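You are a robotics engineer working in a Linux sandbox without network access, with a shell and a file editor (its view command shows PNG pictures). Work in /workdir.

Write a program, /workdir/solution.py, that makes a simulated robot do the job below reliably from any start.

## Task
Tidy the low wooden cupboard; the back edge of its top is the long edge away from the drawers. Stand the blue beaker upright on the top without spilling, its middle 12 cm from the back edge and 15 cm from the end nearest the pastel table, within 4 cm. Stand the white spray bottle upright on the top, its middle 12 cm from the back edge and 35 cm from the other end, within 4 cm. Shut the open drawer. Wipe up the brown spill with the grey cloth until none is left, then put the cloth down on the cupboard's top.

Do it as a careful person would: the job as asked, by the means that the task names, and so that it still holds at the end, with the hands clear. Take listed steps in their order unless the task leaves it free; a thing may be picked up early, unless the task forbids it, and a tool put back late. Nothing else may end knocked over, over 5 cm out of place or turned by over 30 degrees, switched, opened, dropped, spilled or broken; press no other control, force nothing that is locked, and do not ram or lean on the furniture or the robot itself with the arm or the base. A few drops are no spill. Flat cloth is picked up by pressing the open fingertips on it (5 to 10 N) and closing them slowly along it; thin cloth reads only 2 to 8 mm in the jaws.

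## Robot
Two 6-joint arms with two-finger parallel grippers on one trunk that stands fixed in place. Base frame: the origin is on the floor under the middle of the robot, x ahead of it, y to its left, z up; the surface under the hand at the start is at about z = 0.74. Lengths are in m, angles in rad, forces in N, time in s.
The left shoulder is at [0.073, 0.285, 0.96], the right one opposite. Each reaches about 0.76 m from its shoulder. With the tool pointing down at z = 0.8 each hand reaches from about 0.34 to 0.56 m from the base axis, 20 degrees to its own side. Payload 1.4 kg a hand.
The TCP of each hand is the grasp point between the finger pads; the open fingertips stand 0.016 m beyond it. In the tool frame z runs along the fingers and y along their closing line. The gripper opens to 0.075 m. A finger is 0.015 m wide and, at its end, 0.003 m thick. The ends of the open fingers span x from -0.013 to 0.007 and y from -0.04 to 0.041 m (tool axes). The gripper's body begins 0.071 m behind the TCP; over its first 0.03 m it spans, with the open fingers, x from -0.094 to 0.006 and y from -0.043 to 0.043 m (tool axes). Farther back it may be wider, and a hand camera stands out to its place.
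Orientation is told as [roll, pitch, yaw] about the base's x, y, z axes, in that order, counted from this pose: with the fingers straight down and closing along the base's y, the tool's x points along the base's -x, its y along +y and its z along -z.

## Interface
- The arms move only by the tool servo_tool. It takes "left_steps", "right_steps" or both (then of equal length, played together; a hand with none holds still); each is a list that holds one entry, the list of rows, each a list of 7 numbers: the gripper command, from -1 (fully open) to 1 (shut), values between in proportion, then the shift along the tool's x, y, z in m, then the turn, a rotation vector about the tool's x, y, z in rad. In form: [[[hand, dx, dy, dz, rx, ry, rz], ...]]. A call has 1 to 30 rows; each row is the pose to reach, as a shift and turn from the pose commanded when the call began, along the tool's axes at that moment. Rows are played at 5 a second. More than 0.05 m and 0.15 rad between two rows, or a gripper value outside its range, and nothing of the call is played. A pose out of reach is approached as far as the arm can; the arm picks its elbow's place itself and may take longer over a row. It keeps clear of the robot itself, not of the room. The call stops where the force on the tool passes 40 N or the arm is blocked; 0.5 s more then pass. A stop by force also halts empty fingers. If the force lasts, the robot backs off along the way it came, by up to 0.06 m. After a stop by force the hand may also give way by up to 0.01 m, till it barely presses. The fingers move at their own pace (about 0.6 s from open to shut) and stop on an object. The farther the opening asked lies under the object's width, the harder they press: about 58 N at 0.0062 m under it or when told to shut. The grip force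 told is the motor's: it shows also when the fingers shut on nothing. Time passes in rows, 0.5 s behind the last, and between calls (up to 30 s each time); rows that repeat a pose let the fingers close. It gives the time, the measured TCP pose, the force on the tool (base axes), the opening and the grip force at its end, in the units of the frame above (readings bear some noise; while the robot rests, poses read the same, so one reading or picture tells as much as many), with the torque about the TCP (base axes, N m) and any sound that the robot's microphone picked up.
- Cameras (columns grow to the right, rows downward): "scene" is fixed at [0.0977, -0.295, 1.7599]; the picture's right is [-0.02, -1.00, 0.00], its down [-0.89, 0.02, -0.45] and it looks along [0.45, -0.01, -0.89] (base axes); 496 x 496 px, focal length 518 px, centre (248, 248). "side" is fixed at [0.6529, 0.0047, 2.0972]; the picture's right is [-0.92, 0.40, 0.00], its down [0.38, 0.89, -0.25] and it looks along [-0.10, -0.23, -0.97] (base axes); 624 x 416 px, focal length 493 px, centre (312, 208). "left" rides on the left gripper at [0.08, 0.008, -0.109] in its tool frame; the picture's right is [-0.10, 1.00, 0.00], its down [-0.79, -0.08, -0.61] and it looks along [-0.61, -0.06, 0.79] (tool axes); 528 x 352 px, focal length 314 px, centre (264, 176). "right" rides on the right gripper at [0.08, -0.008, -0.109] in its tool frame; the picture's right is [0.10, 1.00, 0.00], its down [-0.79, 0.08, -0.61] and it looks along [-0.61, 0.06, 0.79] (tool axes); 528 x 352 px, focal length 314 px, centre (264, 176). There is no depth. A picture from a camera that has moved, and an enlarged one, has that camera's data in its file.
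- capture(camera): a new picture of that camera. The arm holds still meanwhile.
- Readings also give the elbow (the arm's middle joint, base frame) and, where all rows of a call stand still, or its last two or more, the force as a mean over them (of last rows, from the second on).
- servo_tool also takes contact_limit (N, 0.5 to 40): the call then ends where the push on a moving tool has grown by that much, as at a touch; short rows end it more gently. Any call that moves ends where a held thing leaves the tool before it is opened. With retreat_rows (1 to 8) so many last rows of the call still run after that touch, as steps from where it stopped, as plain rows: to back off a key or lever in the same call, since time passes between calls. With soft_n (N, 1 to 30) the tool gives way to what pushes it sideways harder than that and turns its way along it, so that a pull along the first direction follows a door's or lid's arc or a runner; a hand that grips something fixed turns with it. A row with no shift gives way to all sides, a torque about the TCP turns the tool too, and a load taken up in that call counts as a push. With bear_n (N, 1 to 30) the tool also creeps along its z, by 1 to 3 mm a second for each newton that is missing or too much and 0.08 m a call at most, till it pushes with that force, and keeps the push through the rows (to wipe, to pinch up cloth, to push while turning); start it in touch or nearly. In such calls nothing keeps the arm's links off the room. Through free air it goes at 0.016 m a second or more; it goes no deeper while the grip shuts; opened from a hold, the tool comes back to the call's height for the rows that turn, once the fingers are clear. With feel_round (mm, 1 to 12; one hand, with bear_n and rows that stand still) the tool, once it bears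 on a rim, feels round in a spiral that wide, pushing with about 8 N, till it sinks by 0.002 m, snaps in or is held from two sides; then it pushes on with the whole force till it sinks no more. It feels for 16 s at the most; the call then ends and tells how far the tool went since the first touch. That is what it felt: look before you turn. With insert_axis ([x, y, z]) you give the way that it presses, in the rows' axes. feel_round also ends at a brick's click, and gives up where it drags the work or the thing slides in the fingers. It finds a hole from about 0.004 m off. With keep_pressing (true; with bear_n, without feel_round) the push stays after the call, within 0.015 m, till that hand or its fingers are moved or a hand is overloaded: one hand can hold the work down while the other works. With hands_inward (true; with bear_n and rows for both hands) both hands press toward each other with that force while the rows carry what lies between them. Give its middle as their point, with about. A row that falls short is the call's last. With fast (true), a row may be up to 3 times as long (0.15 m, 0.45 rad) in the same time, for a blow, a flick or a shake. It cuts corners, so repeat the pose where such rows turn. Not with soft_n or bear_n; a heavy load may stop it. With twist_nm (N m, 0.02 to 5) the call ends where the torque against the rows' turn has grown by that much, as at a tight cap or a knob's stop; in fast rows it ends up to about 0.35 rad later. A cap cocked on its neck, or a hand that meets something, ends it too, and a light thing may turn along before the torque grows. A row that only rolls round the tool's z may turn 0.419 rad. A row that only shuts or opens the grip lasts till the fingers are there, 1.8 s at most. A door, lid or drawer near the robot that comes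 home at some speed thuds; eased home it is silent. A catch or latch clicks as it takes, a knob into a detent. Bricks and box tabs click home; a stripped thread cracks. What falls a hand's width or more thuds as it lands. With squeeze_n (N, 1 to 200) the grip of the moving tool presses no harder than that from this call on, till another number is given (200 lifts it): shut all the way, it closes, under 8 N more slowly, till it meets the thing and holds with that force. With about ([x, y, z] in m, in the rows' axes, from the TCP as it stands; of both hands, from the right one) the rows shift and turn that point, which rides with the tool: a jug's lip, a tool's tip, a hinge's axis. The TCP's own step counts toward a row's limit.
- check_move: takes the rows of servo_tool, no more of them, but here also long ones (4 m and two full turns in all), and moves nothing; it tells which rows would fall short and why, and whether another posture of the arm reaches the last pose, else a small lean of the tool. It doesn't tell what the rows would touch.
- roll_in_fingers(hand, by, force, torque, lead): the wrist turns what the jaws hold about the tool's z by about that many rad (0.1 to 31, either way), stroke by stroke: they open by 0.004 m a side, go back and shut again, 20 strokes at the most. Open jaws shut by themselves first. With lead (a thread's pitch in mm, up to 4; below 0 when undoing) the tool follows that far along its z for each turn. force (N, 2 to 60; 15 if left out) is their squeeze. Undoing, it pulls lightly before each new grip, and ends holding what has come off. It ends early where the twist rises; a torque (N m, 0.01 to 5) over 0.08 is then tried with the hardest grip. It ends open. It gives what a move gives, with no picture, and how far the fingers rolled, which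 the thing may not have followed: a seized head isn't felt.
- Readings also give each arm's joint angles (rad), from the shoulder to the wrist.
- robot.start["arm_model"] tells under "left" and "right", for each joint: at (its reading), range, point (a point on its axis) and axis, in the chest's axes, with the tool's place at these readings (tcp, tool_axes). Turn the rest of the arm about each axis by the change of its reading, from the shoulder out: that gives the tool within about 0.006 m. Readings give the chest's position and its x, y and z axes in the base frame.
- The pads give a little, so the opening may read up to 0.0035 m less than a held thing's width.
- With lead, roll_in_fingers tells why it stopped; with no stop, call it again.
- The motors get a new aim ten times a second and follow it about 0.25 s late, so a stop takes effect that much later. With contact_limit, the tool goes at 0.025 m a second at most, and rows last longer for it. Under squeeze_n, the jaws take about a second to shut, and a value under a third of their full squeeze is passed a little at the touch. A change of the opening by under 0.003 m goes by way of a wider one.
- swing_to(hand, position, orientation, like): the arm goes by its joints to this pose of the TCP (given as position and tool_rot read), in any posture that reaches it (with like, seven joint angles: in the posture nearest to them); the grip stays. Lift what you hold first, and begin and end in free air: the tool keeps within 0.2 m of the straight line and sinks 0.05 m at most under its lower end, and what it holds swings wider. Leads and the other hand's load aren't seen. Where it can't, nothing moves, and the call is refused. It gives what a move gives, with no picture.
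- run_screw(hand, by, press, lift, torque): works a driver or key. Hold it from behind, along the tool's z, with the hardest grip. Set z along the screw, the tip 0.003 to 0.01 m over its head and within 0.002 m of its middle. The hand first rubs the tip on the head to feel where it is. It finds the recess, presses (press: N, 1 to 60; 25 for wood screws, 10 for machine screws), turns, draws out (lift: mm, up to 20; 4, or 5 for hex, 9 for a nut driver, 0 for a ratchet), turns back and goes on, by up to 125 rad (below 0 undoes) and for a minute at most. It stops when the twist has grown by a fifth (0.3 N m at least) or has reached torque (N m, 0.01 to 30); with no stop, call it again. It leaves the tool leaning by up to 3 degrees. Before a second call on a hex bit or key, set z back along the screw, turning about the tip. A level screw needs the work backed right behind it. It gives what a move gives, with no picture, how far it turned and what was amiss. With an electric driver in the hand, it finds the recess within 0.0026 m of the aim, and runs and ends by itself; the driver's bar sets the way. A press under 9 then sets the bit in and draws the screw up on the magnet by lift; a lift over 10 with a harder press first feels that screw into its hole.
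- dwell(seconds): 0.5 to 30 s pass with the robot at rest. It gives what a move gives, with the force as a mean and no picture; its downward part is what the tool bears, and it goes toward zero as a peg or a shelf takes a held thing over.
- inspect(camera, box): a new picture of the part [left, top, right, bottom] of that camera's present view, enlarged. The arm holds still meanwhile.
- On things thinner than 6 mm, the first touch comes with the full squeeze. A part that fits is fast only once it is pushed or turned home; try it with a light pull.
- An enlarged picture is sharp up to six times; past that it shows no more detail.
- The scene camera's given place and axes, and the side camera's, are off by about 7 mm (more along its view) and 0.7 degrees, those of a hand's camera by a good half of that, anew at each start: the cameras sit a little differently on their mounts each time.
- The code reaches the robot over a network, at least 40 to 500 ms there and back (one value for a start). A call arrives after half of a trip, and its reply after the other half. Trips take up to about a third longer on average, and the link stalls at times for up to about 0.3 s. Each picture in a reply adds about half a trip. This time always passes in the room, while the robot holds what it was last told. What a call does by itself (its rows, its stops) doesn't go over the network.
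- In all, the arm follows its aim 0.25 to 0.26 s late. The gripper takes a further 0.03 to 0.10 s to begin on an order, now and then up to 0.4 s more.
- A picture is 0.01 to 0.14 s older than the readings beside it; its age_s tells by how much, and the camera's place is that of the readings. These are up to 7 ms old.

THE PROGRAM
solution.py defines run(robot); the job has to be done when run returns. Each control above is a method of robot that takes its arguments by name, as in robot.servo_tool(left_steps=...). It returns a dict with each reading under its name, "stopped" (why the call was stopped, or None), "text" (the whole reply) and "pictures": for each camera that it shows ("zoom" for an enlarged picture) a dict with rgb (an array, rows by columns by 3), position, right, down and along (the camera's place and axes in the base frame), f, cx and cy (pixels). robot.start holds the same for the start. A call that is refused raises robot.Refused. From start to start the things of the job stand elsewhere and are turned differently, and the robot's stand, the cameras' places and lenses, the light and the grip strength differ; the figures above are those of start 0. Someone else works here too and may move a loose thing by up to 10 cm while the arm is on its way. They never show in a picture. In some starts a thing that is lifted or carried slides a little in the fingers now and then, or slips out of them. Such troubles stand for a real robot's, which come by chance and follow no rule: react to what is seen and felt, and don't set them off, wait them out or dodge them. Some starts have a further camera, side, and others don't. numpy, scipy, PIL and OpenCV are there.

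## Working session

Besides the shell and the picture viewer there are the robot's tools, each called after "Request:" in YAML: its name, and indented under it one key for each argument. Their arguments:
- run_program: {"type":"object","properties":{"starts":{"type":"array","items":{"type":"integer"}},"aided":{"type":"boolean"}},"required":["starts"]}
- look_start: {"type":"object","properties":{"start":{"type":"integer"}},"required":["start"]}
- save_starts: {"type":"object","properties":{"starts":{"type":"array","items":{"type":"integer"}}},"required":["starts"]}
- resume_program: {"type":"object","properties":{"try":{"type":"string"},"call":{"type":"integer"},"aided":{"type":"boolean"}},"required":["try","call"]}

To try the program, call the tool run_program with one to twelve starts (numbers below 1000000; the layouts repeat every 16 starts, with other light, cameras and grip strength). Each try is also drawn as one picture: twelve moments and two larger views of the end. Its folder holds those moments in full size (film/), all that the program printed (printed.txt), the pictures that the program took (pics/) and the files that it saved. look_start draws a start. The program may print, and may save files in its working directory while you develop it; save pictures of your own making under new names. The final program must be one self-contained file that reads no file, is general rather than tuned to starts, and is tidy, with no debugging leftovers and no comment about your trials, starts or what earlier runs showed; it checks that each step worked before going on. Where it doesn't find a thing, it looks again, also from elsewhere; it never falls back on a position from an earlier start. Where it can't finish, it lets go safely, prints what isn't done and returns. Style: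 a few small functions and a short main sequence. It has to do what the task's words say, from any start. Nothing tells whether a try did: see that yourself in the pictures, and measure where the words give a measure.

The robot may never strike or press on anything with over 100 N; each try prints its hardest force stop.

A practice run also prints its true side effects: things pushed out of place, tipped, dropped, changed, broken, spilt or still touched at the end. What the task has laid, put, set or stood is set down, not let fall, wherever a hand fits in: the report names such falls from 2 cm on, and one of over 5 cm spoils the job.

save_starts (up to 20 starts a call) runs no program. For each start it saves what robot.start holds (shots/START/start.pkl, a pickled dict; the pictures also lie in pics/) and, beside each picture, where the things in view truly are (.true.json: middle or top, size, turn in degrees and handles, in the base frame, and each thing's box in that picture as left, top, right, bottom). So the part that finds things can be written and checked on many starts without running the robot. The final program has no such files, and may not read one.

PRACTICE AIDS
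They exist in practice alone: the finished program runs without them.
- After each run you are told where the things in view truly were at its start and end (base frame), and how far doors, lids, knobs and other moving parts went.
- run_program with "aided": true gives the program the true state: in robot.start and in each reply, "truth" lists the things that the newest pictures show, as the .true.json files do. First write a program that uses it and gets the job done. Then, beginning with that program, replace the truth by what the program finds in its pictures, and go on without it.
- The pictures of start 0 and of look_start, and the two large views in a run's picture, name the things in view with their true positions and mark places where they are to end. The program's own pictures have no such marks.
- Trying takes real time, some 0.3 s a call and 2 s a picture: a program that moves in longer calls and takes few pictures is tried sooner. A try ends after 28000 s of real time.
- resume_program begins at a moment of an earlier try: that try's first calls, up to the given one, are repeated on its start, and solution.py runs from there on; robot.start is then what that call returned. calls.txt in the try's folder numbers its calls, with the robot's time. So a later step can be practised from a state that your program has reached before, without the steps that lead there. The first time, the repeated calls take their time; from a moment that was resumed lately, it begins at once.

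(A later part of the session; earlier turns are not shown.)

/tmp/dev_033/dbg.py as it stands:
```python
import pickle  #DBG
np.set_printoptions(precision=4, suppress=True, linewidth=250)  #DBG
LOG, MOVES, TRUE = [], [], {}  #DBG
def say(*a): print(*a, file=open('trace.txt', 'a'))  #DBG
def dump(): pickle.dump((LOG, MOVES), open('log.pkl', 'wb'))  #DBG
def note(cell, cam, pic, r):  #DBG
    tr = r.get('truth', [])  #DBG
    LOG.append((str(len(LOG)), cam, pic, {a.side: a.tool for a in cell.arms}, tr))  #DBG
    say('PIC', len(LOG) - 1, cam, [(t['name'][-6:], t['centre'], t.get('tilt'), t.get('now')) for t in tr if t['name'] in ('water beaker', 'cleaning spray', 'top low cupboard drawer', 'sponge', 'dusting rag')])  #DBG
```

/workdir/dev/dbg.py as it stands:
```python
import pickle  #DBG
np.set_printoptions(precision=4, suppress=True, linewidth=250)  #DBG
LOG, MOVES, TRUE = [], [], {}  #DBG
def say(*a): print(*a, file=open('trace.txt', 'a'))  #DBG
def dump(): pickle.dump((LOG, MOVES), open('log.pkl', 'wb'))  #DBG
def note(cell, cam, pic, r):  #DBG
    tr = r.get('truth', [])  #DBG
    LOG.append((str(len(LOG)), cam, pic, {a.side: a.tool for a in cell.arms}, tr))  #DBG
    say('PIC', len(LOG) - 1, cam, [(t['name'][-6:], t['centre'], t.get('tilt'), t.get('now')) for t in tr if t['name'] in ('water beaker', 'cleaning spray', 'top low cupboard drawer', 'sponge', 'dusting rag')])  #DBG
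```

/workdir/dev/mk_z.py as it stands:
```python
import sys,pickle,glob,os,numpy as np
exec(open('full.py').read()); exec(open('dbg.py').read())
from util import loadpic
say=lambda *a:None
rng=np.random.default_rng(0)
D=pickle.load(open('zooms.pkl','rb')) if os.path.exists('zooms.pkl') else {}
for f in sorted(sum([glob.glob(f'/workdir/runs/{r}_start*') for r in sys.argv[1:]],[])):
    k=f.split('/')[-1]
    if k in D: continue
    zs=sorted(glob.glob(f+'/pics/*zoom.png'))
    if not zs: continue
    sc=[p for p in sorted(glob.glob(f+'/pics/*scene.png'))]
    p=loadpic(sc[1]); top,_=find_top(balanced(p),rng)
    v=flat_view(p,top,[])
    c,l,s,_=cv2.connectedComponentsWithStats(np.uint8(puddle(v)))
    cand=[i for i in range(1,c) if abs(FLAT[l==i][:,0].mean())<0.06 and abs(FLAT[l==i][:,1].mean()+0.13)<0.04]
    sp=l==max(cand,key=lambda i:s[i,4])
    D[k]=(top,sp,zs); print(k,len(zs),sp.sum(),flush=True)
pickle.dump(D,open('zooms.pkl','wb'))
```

Request:
run_program:
  starts: [415,416,2037,2035,1081,2021,2014,999,431,438,440,429]

```text
start 415: the program ran to its end; ended at 343 s after 148 calls; force stops 0; side effects: none; picture: runs/058_start415/film.png
truly, at the start (base frame, m): water beaker middle [0.245, -0.687, 0.805], turned 91.0 degrees; low cupboard top top [0.3, -0.515, 0.74], turned -180.0 degrees; cleaning spray middle [0.572, -0.639, 0.875], turned 17.0 degrees; top low cupboard drawer middle [0.3, -0.325, 0.355], slid to 0.1 (shut 0.0, open 0.365); dusting rag middle [0.578, -0.422, 0.743]; sponge middle [0.1, -0.525, 0.756]
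truly, at the end (base frame, m): water beaker middle [0.022, -0.623, 0.805], turned 55.0 degrees; low cupboard top top [0.3, -0.515, 0.74], turned -180.0 degrees; cleaning spray middle [0.415, -0.635, 0.875], turned -42.0 degrees; top low cupboard drawer middle [0.3, -0.425, 0.355], slid to -0.0 (shut 0.0, open 0.365); dusting rag middle [0.548, -0.453, 0.756]; sponge middle [0.1, -0.525, 0.756]
truly, parts that move: top low cupboard drawer slides from 0 (shut) to 365 (open) mm: 100 at the start, -0 to 100 on the way, -0 at the end; cleaning spray trigger turns from 0 (shut) to 20 (open) degrees: -0 at the start, -0 to -0 on the way, -0 at the end; right low cupboard door turns from 0 (shut) to 108 (open) degrees: 0 at the start, 0 to 0 on the way, 0 at the end; left low cupboard door turns from 0 (shut) to 108 (open) degrees: 0 at the start, 0 to 0 on the way, 0 at the end; bottom low cupboard drawer slides from 0 (shut) to 365 (open) mm: 0 at the start, 0 to 0 on the way, 0 at the end
Done: stand the beaker at its place
Done: stand the bottle at its place
Done: shut the drawer
Done: wipe up the spill and put the cloth down

start 416: the program ran to its end; ended at 359 s after 170 calls; force stops 0; side effects: none; picture: runs/058_start416/film.png
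truly, at the start (base frame, m): water beaker middle [0.464, -0.585, 0.805], turned 99.0 degrees; low cupboard top top [0.506, -0.364, 0.74], turned -135.0 degrees; cleaning spray middle [0.787, -0.206, 0.875], turned 121.0 degrees; top low cupboard drawer middle [0.371, -0.23, 0.355], slid to 0.1 (shut 0.0, open 0.365); dusting rag middle [0.637, -0.102, 0.743]; sponge middle [0.385, -0.421, 0.756]; lid middle [-0.065, -0.772, 0.877], turned -135.0 degrees; spare rice jar middle [-0.065, -0.772, 0.807], turned -135.0 degrees; left low cupboard door middle [0.496, -0.039, 0.61], turned to 0.0 degrees (shut 0.0, open 108.0)
truly, at the end (base frame, m): water beaker middle [0.365, -0.639, 0.805], turned 88.0 degrees; low cupboard top top [0.506, -0.364, 0.74], turned -135.0 degrees; cleaning spray middle [0.65, -0.363, 0.875], turned -178.0 degrees; top low cupboard drawer middle [0.442, -0.3, 0.355], slid to -0.0 (shut 0.0, open 0.365); dusting rag middle [0.606, -0.108, 0.755]
truly, parts that move: top low cupboard drawer slides from 0 (shut) to 365 (open) mm: 100 at the start, -0 to 100 on the way, -0 at the end; left low cupboard door turns from 0 (shut) to 108 (open) degrees: 0 at the start, 0 to 0 on the way, 0 at the end; right low cupboard door turns from 0 (shut) to 108 (open) degrees: 0 at the start, 0 to 0 on the way, 0 at the end; cleaning spray trigger turns from 0 (shut) to 20 (open) degrees: -0 at the start, -0 to -0 on the way, -0 at the end
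Done: stand the beaker at its place
Done: stand the bottle at its place
Done: shut the drawer
Done: wipe up the spill and put the cloth down

start 2037: the program ran to its end; ended at 294 s after 146 calls; force stops 0; side effects: none; picture: runs/058_start2037/film.png
truly, at the start (base frame, m): water beaker middle [0.194, -0.591, 0.805], turned -82.0 degrees; low cupboard top top [0.3, -0.515, 0.74], turned -180.0 degrees; cleaning spray middle [0.514, -0.697, 0.875], turned 163.0 degrees; top low cupboard drawer middle [0.3, -0.325, 0.355], slid to 0.1 (shut 0.0, open 0.365); dusting rag middle [0.578, -0.422, 0.743]; cleaning spray trigger middle [0.549, -0.708, 0.965], turned to -0.0 degrees (shut 0.0, open 20.0)
truly, at the end (base frame, m): water beaker middle [-0.019, -0.619, 0.805], turned -117.0 degrees; low cupboard top top [0.3, -0.515, 0.74], turned -180.0 degrees; cleaning spray middle [0.4, -0.629, 0.875], turned 177.0 degrees; top low cupboard drawer middle [0.3, -0.425, 0.355], slid to -0.0 (shut 0.0, open 0.365); dusting rag middle [0.545, -0.458, 0.756]; cleaning spray trigger middle [0.436, -0.631, 0.965], turned to -0.0 degrees (shut 0.0, open 20.0)
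truly, parts that move: top low cupboard drawer slides from 0 (shut) to 365 (open) mm: 100 at the start, -0 to 100 on the way, -0 at the end; cleaning spray trigger turns from 0 (shut) to 20 (open) degrees: -0 at the start, -0 to -0 on the way, -0 at the end; right low cupboard door turns from 0 (shut) to 108 (open) degrees: 0 at the start, 0 to 0 on the way, 0 at the end; left low cupboard door turns from 0 (shut) to 108 (open) degrees: 0 at the start, 0 to 0 on the way, 0 at the end; bottom low cupboard drawer slides from 0 (shut) to 365 (open) mm: 0 at the start, 0 to 0 on the way, 0 at the end
Done: stand the beaker at its place
Done: stand the bottle at its place
Done: shut the drawer
Done: wipe up the spill and put the cloth down

start 2035: the program ran to its end; ended at 275 s after 140 calls; force stops 0; side effects: none; picture: runs/058_start2035/film.png
truly, at the start (base frame, m): water beaker middle [0.549, -0.459, 0.805], turned -172.0 degrees; low cupboard top top [0.576, -0.293, 0.74], turned -135.0 degrees; cleaning spray middle [0.816, -0.276, 0.875], turned 155.0 degrees; top low cupboard drawer middle [0.442, -0.159, 0.355], slid to 0.1 (shut 0.0, open 0.365); dusting rag middle [0.708, -0.031, 0.743]; lid middle [0.006, -0.701, 0.877], turned -135.0 degrees; sponge middle [0.337, -0.47, 0.756]; spare rice jar middle [0.006, -0.701, 0.807], turned -135.0 degrees
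truly, at the end (base frame, m): water beaker middle [0.437, -0.587, 0.805], turned 168.0 degrees; low cupboard top top [0.576, -0.293, 0.74], turned -135.0 degrees; cleaning spray middle [0.723, -0.307, 0.875], turned 158.0 degrees; top low cupboard drawer middle [0.513, -0.23, 0.355], slid to -0.0 (shut 0.0, open 0.365); dusting rag middle [0.665, -0.119, 0.754]; lid middle [0.006, -0.701, 0.877], turned -135.0 degrees; sponge middle [0.337, -0.47, 0.756]; spare rice jar middle [0.006, -0.701, 0.807], turned -135.0 degrees
truly, parts that move: top low cupboard drawer slides from 0 (shut) to 365 (open) mm: 100 at the start, -0 to 100 on the way, -0 at the end; cleaning spray trigger turns from 0 (shut) to 20 (open) degrees: -0 at the start, -0 to -0 on the way, -0 at the end; right low cupboard door turns from 0 (shut) to 108 (open) degrees: 0 at the start, 0 to 0 on the way, 0 at the end; left low cupboard door turns from 0 (shut) to 108 (open) degrees: 0 at the start, 0 to 0 on the way, 0 at the end
Done: stand the beaker at its place
Done: stand the bottle at its place
Done: shut the drawer
Done: wipe up the spill and put the cloth down

start 1081: the program ran to its end; ended at 295 s after 155 calls; force stops 0; side effects: none; picture: runs/058_start1081/film.png
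truly, at the start (base frame, m): water beaker middle [0.699, 0.416, 0.805], turned -33.0 degrees; low cupboard top top [0.506, 0.435, 0.74], turned -45.0 degrees; cleaning spray middle [0.312, 0.791, 0.875], turned -60.0 degrees; top low cupboard drawer middle [0.371, 0.301, 0.355], slid to 0.1 (shut 0.0, open 0.365); dusting rag middle [0.243, 0.566, 0.743]; left low cupboard door middle [0.181, 0.425, 0.61], turned to 0.0 degrees (shut 0.0, open 108.0); cleaning spray trigger middle [0.294, 0.822, 0.965], turned to -0.0 degrees (shut 0.0, open 20.0); sponge middle [0.583, 0.294, 0.756]; right low cupboard door middle [0.496, 0.11, 0.61], turned to 0.0 degrees (shut 0.0, open 108.0)
truly, at the end (base frame, m): water beaker middle [0.785, 0.296, 0.805], turned -51.0 degrees; low cupboard top top [0.506, 0.435, 0.74], turned -45.0 degrees; cleaning spray middle [0.506, 0.584, 0.875], turned -113.0 degrees; top low cupboard drawer middle [0.441, 0.371, 0.355], slid to 0.0008 (shut 0.0, open 0.365); dusting rag middle [0.268, 0.568, 0.754]
truly, parts that move: top low cupboard drawer slides from 0 (shut) to 365 (open) mm: 100 at the start, 0.8 to 100 on the way, 0.8 at the end; left low cupboard door turns from 0 (shut) to 108 (open) degrees: 0 at the start, 0 to 0 on the way, 0 at the end; cleaning spray trigger turns from 0 (shut) to 20 (open) degrees: -0 at the start, -0 to -0 on the way, -0 at the end; right low cupboard door turns from 0 (shut) to 108 (open) degrees: 0 at the start, 0 to 0 on the way, 0 at the end
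Done: stand the beaker at its place
Done: stand the bottle at its place
Done: shut the drawer
Done: wipe up the spill and put the cloth down

start 2021: the program ran to its end; ended at 289 s after 148 calls; force stops 0; side effects: none; picture: runs/058_start2021/film.png
truly, at the start (base frame, m): water beaker middle [0.194, -0.591, 0.805], turned -82.0 degrees; low cupboard top top [0.3, -0.515, 0.74], turned 180.0 degrees; cleaning spray middle [0.514, -0.697, 0.875], turned 162.0 degrees; top low cupboard drawer middle [0.3, -0.325, 0.355], slid to 0.1 (shut 0.0, open 0.365); dusting rag middle [0.578, -0.423, 0.743]; sponge middle [0.005, -0.47, 0.756]; cleaning spray trigger middle [0.549, -0.708, 0.965], turned to -0.0 degrees (shut 0.0, open 20.0)
truly, at the end (base frame, m): water beaker middle [0.011, -0.611, 0.805], turned -100.0 degrees; low cupboard top top [0.3, -0.515, 0.74], turned 180.0 degrees; cleaning spray middle [0.415, -0.621, 0.875], turned 107.0 degrees; top low cupboard drawer middle [0.3, -0.425, 0.355], slid to -0.0 (shut 0.0, open 0.365); dusting rag middle [0.574, -0.448, 0.756]
truly, parts that move: top low cupboard drawer slides from 0 (shut) to 365 (open) mm: 100 at the start, -0 to 100 on the way, -0 at the end; cleaning spray trigger turns from 0 (shut) to 20 (open) degrees: -0 at the start, -0 to -0 on the way, -0 at the end; right low cupboard door turns from 0 (shut) to 108 (open) degrees: 0 at the start, 0 to 0 on the way, 0 at the end; left low cupboard door turns from 0 (shut) to 108 (open) degrees: 0 at the start, 0 to 0 on the way, 0 at the end; bottom low cupboard drawer slides from 0 (shut) to 365 (open) mm: 0 at the start, 0 to 0 on the way, 0 at the end
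Done: stand the beaker at its place
Done: stand the bottle at its place
Done: shut the drawer
Done: wipe up the spill and put the cloth down

start 2014: the program ran to its end; ended at 280 s after 137 calls; force stops 0; side effects: none; picture: runs/058_start2014/film.png
truly, at the start (base frame, m): water beaker middle [0.157, -0.627, 0.805], turned 105.0 degrees; low cupboard top top [0.3, -0.515, 0.74], turned 180.0 degrees; cleaning spray middle [0.697, -0.602, 0.875], turned -131.0 degrees; top low cupboard drawer middle [0.3, -0.325, 0.355], slid to 0.1 (shut 0.0, open 0.365); dusting rag middle [0.578, -0.423, 0.743]; sponge middle [0.055, -0.47, 0.756]
truly, at the end (base frame, m): water beaker middle [0.0, -0.627, 0.805], turned 75.0 degrees; low cupboard top top [0.3, -0.515, 0.74], turned 180.0 degrees; cleaning spray middle [0.399, -0.63, 0.875], turned 148.0 degrees; top low cupboard drawer middle [0.3, -0.425, 0.355], slid to -0.0 (shut 0.0, open 0.365); dusting rag middle [0.557, -0.407, 0.752]; sponge middle [0.055, -0.47, 0.756]
truly, parts that move: top low cupboard drawer slides from 0 (shut) to 365 (open) mm: 100 at the start, -0 to 100 on the way, -0 at the end; right low cupboard door turns from 0 (shut) to 108 (open) degrees: 0 at the start, 0 to 0 on the way, 0 at the end; cleaning spray trigger turns from 0 (shut) to 20 (open) degrees: -0 at the start, -0 to -0 on the way, -0 at the end; left low cupboard door turns from 0 (shut) to 108 (open) degrees: 0 at the start, 0 to 0 on the way, 0 at the end; bottom low cupboard drawer slides from 0 (shut) to 365 (open) mm: 0 at the start, 0 to 0 on the way, 0 at the end
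Done: stand the beaker at its place
Done: stand the bottle at its place
Done: shut the drawer
Done: wipe up the spill and put the cloth down

start 999: the program ran to its end; ended at 301 s after 155 calls; force stops 2, the hardest at 45 N; side effects: none; picture: runs/058_start999/film.png
truly, at the start (base frame, m): water beaker middle [0.764, 0.42, 0.805], turned -134.0 degrees; low cupboard top top [0.506, 0.435, 0.74], turned -45.0 degrees; cleaning spray middle [0.387, 0.731, 0.875], turned 9.0 degrees; top low cupboard drawer middle [0.371, 0.301, 0.355], slid to 0.1 (shut 0.0, open 0.365); dusting rag middle [0.243, 0.566, 0.743]; cleaning spray trigger middle [0.351, 0.726, 0.965], turned to -0.0 degrees (shut 0.0, open 20.0); left low cupboard door middle [0.181, 0.425, 0.61], turned to 0.0 degrees (shut 0.0, open 108.0); sponge middle [0.592, 0.238, 0.756]; right low cupboard door middle [0.496, 0.11, 0.61], turned to 0.0 degrees (shut 0.0, open 108.0)
truly, at the end (base frame, m): water beaker middle [0.771, 0.304, 0.805], turned -136.0 degrees; low cupboard top top [0.506, 0.435, 0.74], turned -45.0 degrees; cleaning spray middle [0.515, 0.588, 0.875], turned 36.0 degrees; top low cupboard drawer middle [0.442, 0.371, 0.355], slid to 0.0001 (shut 0.0, open 0.365); dusting rag middle [0.283, 0.584, 0.752]
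truly, parts that move: top low cupboard drawer slides from 0 (shut) to 365 (open) mm: 100 at the start, 0.1 to 100 on the way, 0.1 at the end; cleaning spray trigger turns from 0 (shut) to 20 (open) degrees: -0 at the start, -0 to -0 on the way, -0 at the end; left low cupboard door turns from 0 (shut) to 108 (open) degrees: 0 at the start, 0 to 0 on the way, 0 at the end; right low cupboard door turns from 0 (shut) to 108 (open) degrees: 0 at the start, 0 to 0 on the way, 0 at the end
Done: stand the beaker at its place
Done: stand the bottle at its place
Done: shut the drawer
Done: wipe up the spill and put the cloth down

start 431: the program ran to its end; ended at 343 s after 141 calls; force stops 0; side effects: none; picture: runs/058_start431/film.png
truly, at the start (base frame, m): water beaker middle [0.245, -0.687, 0.805], turned 91.0 degrees; low cupboard top top [0.3, -0.515, 0.74], turned 180.0 degrees; cleaning spray middle [0.571, -0.639, 0.875], turned 17.0 degrees; top low cupboard drawer middle [0.3, -0.325, 0.355], slid to 0.1 (shut 0.0, open 0.365); dusting rag middle [0.578, -0.423, 0.743]; sponge middle [0.1, -0.525, 0.756]
truly, at the end (base frame, m): water beaker middle [0.003, -0.606, 0.805], turned 59.0 degrees; low cupboard top top [0.3, -0.515, 0.74], turned 180.0 degrees; cleaning spray middle [0.412, -0.613, 0.875], turned -44.0 degrees; top low cupboard drawer middle [0.3, -0.425, 0.355], slid to -0.0 (shut 0.0, open 0.365); dusting rag middle [0.563, -0.435, 0.753]
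truly, parts that move: top low cupboard drawer slides from 0 (shut) to 365 (open) mm: 100 at the start, -0 to 100 on the way, -0 at the end; left low cupboard door turns from 0 (shut) to 108 (open) degrees: 0 at the start, 0 to 0 on the way, 0 at the end; cleaning spray trigger turns from 0 (shut) to 20 (open) degrees: -0 at the start, -0 to -0 on the way, -0 at the end; right low cupboard door turns from 0 (shut) to 108 (open) degrees: 0 at the start, 0 to 0 on the way, 0 at the end; bottom low cupboard drawer slides from 0 (shut) to 365 (open) mm: 0 at the start, 0 to 0 on the way, 0 at the end
Done: stand the beaker at its place
Done: stand the bottle at its place
Done: shut the drawer
Done: wipe up the spill and put the cloth down

start 438: the program ran to its end; ended at 297 s after 139 calls; force stops 0; side effects: none; picture: runs/058_start438/film.png
truly, at the start (base frame, m): water beaker middle [0.251, -0.696, 0.805], turned -136.0 degrees; low cupboard top top [0.3, -0.515, 0.74], turned -180.0 degrees; cleaning spray middle [0.59, -0.638, 0.875], turned 19.0 degrees; top low cupboard drawer middle [0.3, -0.325, 0.355], slid to 0.1 (shut 0.0, open 0.365); dusting rag middle [0.578, -0.422, 0.743]; sponge middle [0.185, -0.47, 0.756]
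truly, at the end (base frame, m): water beaker middle [0.009, -0.605, 0.805], turned -174.0 degrees; low cupboard top top [0.3, -0.515, 0.74], turned -180.0 degrees; cleaning spray middle [0.4, -0.611, 0.875], turned -56.0 degrees; top low cupboard drawer middle [0.3, -0.425, 0.355], slid to -0.0 (shut 0.0, open 0.365); dusting rag middle [0.562, -0.431, 0.756]
truly, parts that move: top low cupboard drawer slides from 0 (shut) to 365 (open) mm: 100 at the start, -0 to 100 on the way, -0 at the end; cleaning spray trigger turns from 0 (shut) to 20 (open) degrees: -0 at the start, -0 to -0 on the way, -0 at the end; right low cupboard door turns from 0 (shut) to 108 (open) degrees: 0 at the start, 0 to 0 on the way, 0 at the end; left low cupboard door turns from 0 (shut) to 108 (open) degrees: 0 at the start, 0 to 0 on the way, 0 at the end
Done: stand the beaker at its place
Done: stand the bottle at its place
Done: shut the drawer
Done: wipe up the spill and put the cloth down

start 440: the program ran to its end; ended at 292 s after 143 calls; force stops 0; side effects: none; picture: runs/058_start440/film.png
truly, at the start (base frame, m): water beaker middle [0.575, -0.541, 0.805], turned 29.0 degrees; low cupboard top top [0.576, -0.364, 0.74], turned -135.0 degrees; cleaning spray middle [0.824, -0.208, 0.875], turned -145.0 degrees; top low cupboard drawer middle [0.442, -0.23, 0.355], slid to 0.1 (shut 0.0, open 0.365); dusting rag middle [0.708, -0.102, 0.743]; spare rice jar middle [0.006, -0.772, 0.807], turned -135.0 degrees; sponge middle [0.437, -0.508, 0.756]; right low cupboard door middle [0.251, -0.355, 0.61], turned to 0.0 degrees (shut 0.0, open 108.0); grimy pastel middle [-0.134, -0.742, 0.751], turned -49.0 degrees
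truly, at the end (base frame, m): water beaker middle [0.441, -0.643, 0.805], turned 11.0 degrees; low cupboard top top [0.576, -0.364, 0.74], turned -135.0 degrees; cleaning spray middle [0.721, -0.359, 0.875], turned -172.0 degrees; top low cupboard drawer middle [0.513, -0.3, 0.355], slid to -0.0 (shut 0.0, open 0.365); dusting rag middle [0.659, -0.15, 0.755]
truly, parts that move: top low cupboard drawer slides from 0 (shut) to 365 (open) mm: 100 at the start, -0 to 100 on the way, -0 at the end; right low cupboard door turns from 0 (shut) to 108 (open) degrees: 0 at the start, 0 to 0 on the way, 0 at the end; cleaning spray trigger turns from 0 (shut) to 20 (open) degrees: -0 at the start, -0 to -0 on the way, -0 at the end; left low cupboard door turns from 0 (shut) to 108 (open) degrees: 0 at the start, 0 to 0 on the way, 0 at the end; bottom low cupboard drawer slides from 0 (shut) to 365 (open) mm: 0 at the start, 0 to 0 on the way, 0 at the end
Done: stand the beaker at its place
Done: stand the bottle at its place
Done: shut the drawer
Done: wipe up the spill and put the cloth down

start 429: the program ran to its end; ended at 288 s after 143 calls; force stops 0; side effects: none; picture: runs/058_start429/film.png
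truly, at the start (base frame, m): water beaker middle [0.203, -0.586, 0.805], turned -52.0 degrees; low cupboard top top [0.3, -0.515, 0.74], turned -180.0 degrees; cleaning spray middle [0.623, -0.674, 0.875], turned -149.0 degrees; top low cupboard drawer middle [0.3, -0.325, 0.355], slid to 0.1 (shut 0.0, open 0.365); dusting rag middle [0.578, -0.422, 0.743]; sponge middle [0.016, -0.47, 0.756]
truly, at the end (base frame, m): water beaker middle [0.013, -0.619, 0.805], turned -88.0 degrees; low cupboard top top [0.3, -0.515, 0.74], turned -180.0 degrees; cleaning spray middle [0.406, -0.62, 0.875], turned -167.0 degrees; top low cupboard drawer middle [0.3, -0.425, 0.355], slid to -0.0 (shut 0.0, open 0.365); dusting rag middle [0.557, -0.447, 0.756]; sponge middle [0.016, -0.47, 0.756]
truly, parts that move: top low cupboard drawer slides from 0 (shut) to 365 (open) mm: 100 at the start, -0 to 100 on the way, -0 at the end; right low cupboard door turns from 0 (shut) to 108 (open) degrees: 0 at the start, 0 to 0 on the way, 0 at the end; cleaning spray trigger turns from 0 (shut) to 20 (open) degrees: -0 at the start, -0 to -0 on the way, -0 at the end; left low cupboard door turns from 0 (shut) to 108 (open) degrees: 0 at the start, 0 to 0 on the way, 0 at the end; bottom low cupboard drawer slides from 0 (shut) to 365 (open) mm: 0 at the start, 0 to 0 on the way, 0 at the end
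Done: stand the beaker at its place
Done: stand the bottle at its place
Done: shut the drawer
Done: wipe up the spill and put the cloth down
```

```bash
cd /workdir/dev; export OMP_NUM_THREADS=1; grep -H TROUBLE ../runs/058_*/trace.txt; grep -n -B7 -A3 'stopped\|force' ../runs/058_start999/trace.txt | cut -c1-330; grep 'plan push\|sight' ../runs/058_start999/trace.txt | cut -c1-250; python mk_z.py 057 058 >/dev/null; python t_z2.py 057 058; cat t_audit.py | head -40
```

```text
193-    l 2 t 268.6 [0.4272, 0.4287, 0.757] err [-13. -22.   1.] F [-10.5, -6.6, 17.3] gap 0.0043 q [ 0.29  0.58  2.06  0.13  0.24 -0.55] lag [ -7. -61.  26.  90. -45.   9.]   
194-    l 4 t 270.2 [0.4128, 0.4382, 0.7563] err [17. -1.  1.] F [6.4, -1.4, 3.4] gap 0.0043 q [ 0.31  0.51  2.25 -0.12  0.28 -0.54] lag [   1.  -20.  -20. -127.   -7.    3.]   
195-    l 1 t 271.1 [0.3959, 0.4396, 0.7564] err [17. -0.  1.] F [5.0, -0.7, 3.6] gap 0.0043 q [ 0.32  0.48  2.32 -0.15  0.28 -0.52] lag [  -0.  -17.  -23. -130.    6.    3.]   
196-    l 5 t 272.9 [0.334, 0.3743, 0.7562] err [11.  8.  1.] F [4.3, 3.1, 2.9] gap 0.0043 q [ 0.14  0.3   2.62 -0.21  0.38 -0.7 ] lag [  33.  -11.  -12. -124.   58.   42.]   
197-    l 1 t 273.9 [0.3218, 0.366, 0.7563] err [11.  7.  1.] F [4.0, 3.6, 3.2] gap 0.0043 q [ 0.11  0.27  2.66 -0.21  0.39 -0.72] lag [  33.  -12.  -13. -128.   52.   39.]   
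198-    l 2 t 275.0 [0.3147, 0.3844, 0.7567] err [10. -0.  1.] F [4.8, -3.6, 1.9] gap 0.0043 q [ 0.22  0.25  2.68 -0.24  0.32 -0.63] lag [ 13. -21.  -7. -90. -23.  14.]   
199-    l 1 t 276.0 [0.3052, 0.3849, 0.7567] err [10.  0.  1.] F [5.4, -1.6, 2.4] gap 0.0043 q [ 0.23  0.23  2.72 -0.26  0.32 -0.62] lag [  16.  -21.  -13. -111.    1.   14.]   
200:    l 7 t 277.8 [0.3081, 0.3855, 0.7595] err [-70. -71.   4.] F [0.0, 0.3, 6.4] gap 0.0043 q [ 0.31  0.29  2.51  0.07  0.16 -0.53] lag [ -64. -206.  207.  186.  -85.  -44.]  stopped in row 6 (left hand): the force on the tool passed its limit at 45 N (the readings are from after the stop); the commanded pose is now the measu
201:    l 10 t 280.5 [0.3487, 0.4241, 0.765] err [-100. -104.    9.] F [0.7, 0.7, 2.9] gap 0.0043 q [ 0.43  0.56  2.03  0.5   0.07 -0.41] lag [ -44. -186.  173.  420. -139.  -15.]  stopped in row 10 (left hand): the force on the tool passed its limit at 40 N (the readings are from after the stop); the commanded pose is now the m
202-    l 1 t 281.5 [0.3537, 0.4259, 0.7617] err [ 5.  2. -3.] F [-5.3, -0.1, 4.7] gap 0.0043 q [ 0.41  0.56  2.03  0.47  0.09 -0.43] lag [  7.  -6.  20. -30.  32.   4.]   ['stops so far: 2, the hardest at 45 N']
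203-    l 21 t 286.4 [0.2634, 0.5983, 0.8102] err [15.  4. -0.] F [-0.6, -4.2, 2.0] gap 0.0043 q [ 1.    0.5   1.88  0.58  0.03 -0.3 ] lag [ -6. -23.  33. -65.   2.  14.]   ['stops so far: 2, the hardest at 45 N']
204-    l 4 t 288.0 [0.2659, 0.604, 0.7766] err [17. 10.  4.] F [2.5, 3.5, 1.3] gap 0.0043 q [ 1.    0.59  1.9   0.47  0.03 -0.3 ] lag [ -4. -18.   4. -47.   2.  16.]   ['stops so far: 2, the hardest at 45 N']
sight beaker 0.61 [ 0.0016 -0.0428 -0.009 ] [ 0.6 -0.1  7.5] 
sight beaker 0.7 [0.0017 0.0048 0.0036] [0.5 1.  3.7] 
sight bottle 0.39 [-0.0048  0.     -0.0069] [ 0.4  3.1 -1. ] 
sight bottle 0.39 [ 0.0017  0.0001 -0.0002] [ 0.   4.5 -0.5] 
plan push left 0.02 [-0.36    0.4589 -0.3753  0.3499 -2.0743 -0.3441  0.8917 -2.0949] hard [ 501.  726.  951. 1224.] elbow [1.85 1.72 1.59 1.45] slack [0.   0.12 0.19 0.1 ] bend [0.35 0.3  0.26 0.21] trunk [0.027] room [0.069, 0.026, 0.027, 0.026]
plan push left 0.0284 [ 0.1145  0.4477 -0.1008  0.5933  1.4026 -0.1536  0.9122  1.415 ] hard [467. 661. 837. 977.] elbow [1.35 1.38 1.39 1.37] slack [0.25 0.21 0.17 0.12] bend [0.34 0.3  0.27 0.24] trunk [0.02] room [0.078, 0.03, 0.033, 0.031]
plan push right -3.7728 [-0.36    0.42   -0.3576  1.4496 -2.458  -0.3349  1.5    -2.4228] hard [518. 400. 397. 416.] elbow [0.24 0.24 0.24 0.24] slack [-0.2 -0.2 -0.2 -0.2] bend [0.09 0.09 0.09 0.09] trunk [-1.2] room [-1.2, -1.2, -1.2, -1.2]
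plan push right -3.7766 [ 0.      0.42   -1.2     1.2932 -2.2211 -1.0912  1.4299 -2.261 ] hard [424. 489. 566. 690.] elbow [0.24 0.24 0.24 0.24] slack [-0.2 -0.2 -0.2 -0.2] bend [0.3  0.29 0.28 0.26] trunk [-1.2] room [-1.2, -1.2, -1.2, -1.2]
"""near misses of the arm with the standing things, per phase"""
import sys,pickle,re,os
exec(open("full_043.py").read()); exec(open('dbg.py').read())
np.set_printoptions(precision=3,suppress=True,linewidth=200)
say=lambda *a:None
def cloud(name):
    pts=np.vstack([p for _,p in SHAPES[name]])
    if name=='bottle': return np.vstack([pts]+[rings((h,*[np.interp(h,BODY[:,0],BODY[:,k]) for k in (1,2)])) for h in np.arange(0,0.2,0.015)])[::2]
    if name=='beaker': return rings(*[(h,0.04+0.035*h,0.04+0.035*h) for h in np.linspace(0,0.13,10)])
    return np.vstack([grid((-.045,.046),(-.03,.031),0.015)+0.03*UP])
CL={n:cloud(n) for n in SHAPES}
def audit(run):
    LOG,MOVES=pickle.load(open(f'/workdir/runs/{run}/log.pkl','rb'))
    rng=np.random.default_rng(0)
    lines=open(f'/workdir/runs/{run}/trace.txt').read().split('\n')
    top=None; fr={}; loc={}; pic=None; m=0; step='start'; worst={}; handling=None
    for l in lines:
        if l.startswith('PIC'):
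            k=int(l.split()[1]); pic=LOG[k] if k<len(LOG) else None
        elif l.startswith('STEP'): step=l[5:22]
        elif l.startswith('spot') and pic and pic[1]=='scene':
            name=l.split()[1]; match=float(l.split()[2]); p=np.array(re.findall(r'-?\d+\.?\d*',l[l.index('['):]),float)
            if top is None: top,_=find_top(pic[2],rng)
            if match<=0.14: fr.pop(name,None) if name!='sponge' and handling!=name else 0; continue
            if name not in fr or np.linalg.norm(p-loc[name])>0.006:
                rough=search(pic[2],name,top); fr[name],_=fit(pic[2],name,rough,(0.015,0.015,0,0,0,0.3),rng,rough[:3,3]); loc[name]=p
        elif re.match(r'plan (beaker|bottle)',l): handling=l.split()[1]
        elif l.startswith('OFF'): handling=None
        elif re.match(r'    [lr] \d+ t',l):
            if m>=len(MOVES): break
            side,before,rows,goal,post,*_=MOVES[m]; m+=1
            gap=float(re.search(r'gap (\S+)',l)[1]); t=float(re.search(r' t (\S+)',l)[1])
            q=np.vstack([before,rows]); q=np.vstack([q,(q[1:]+q[:-1])/2,post]) if not _[-1] else post[None]
            B=arm_balls(side,q,gap)
            for name,f in fr.items():
                if name==handling: continue
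                P=place(f,CL[name]); near=np.linalg.norm(B[...,:3]-f[:3,3],axis=-1)<0.45
                if not near.any(): continue
                b=B[near]; d=(np.linalg.norm(b[:,None,:3]-P,axis=-1).min(1)-b[:,3]); i=d.argmin()
                key=(step,name)
```

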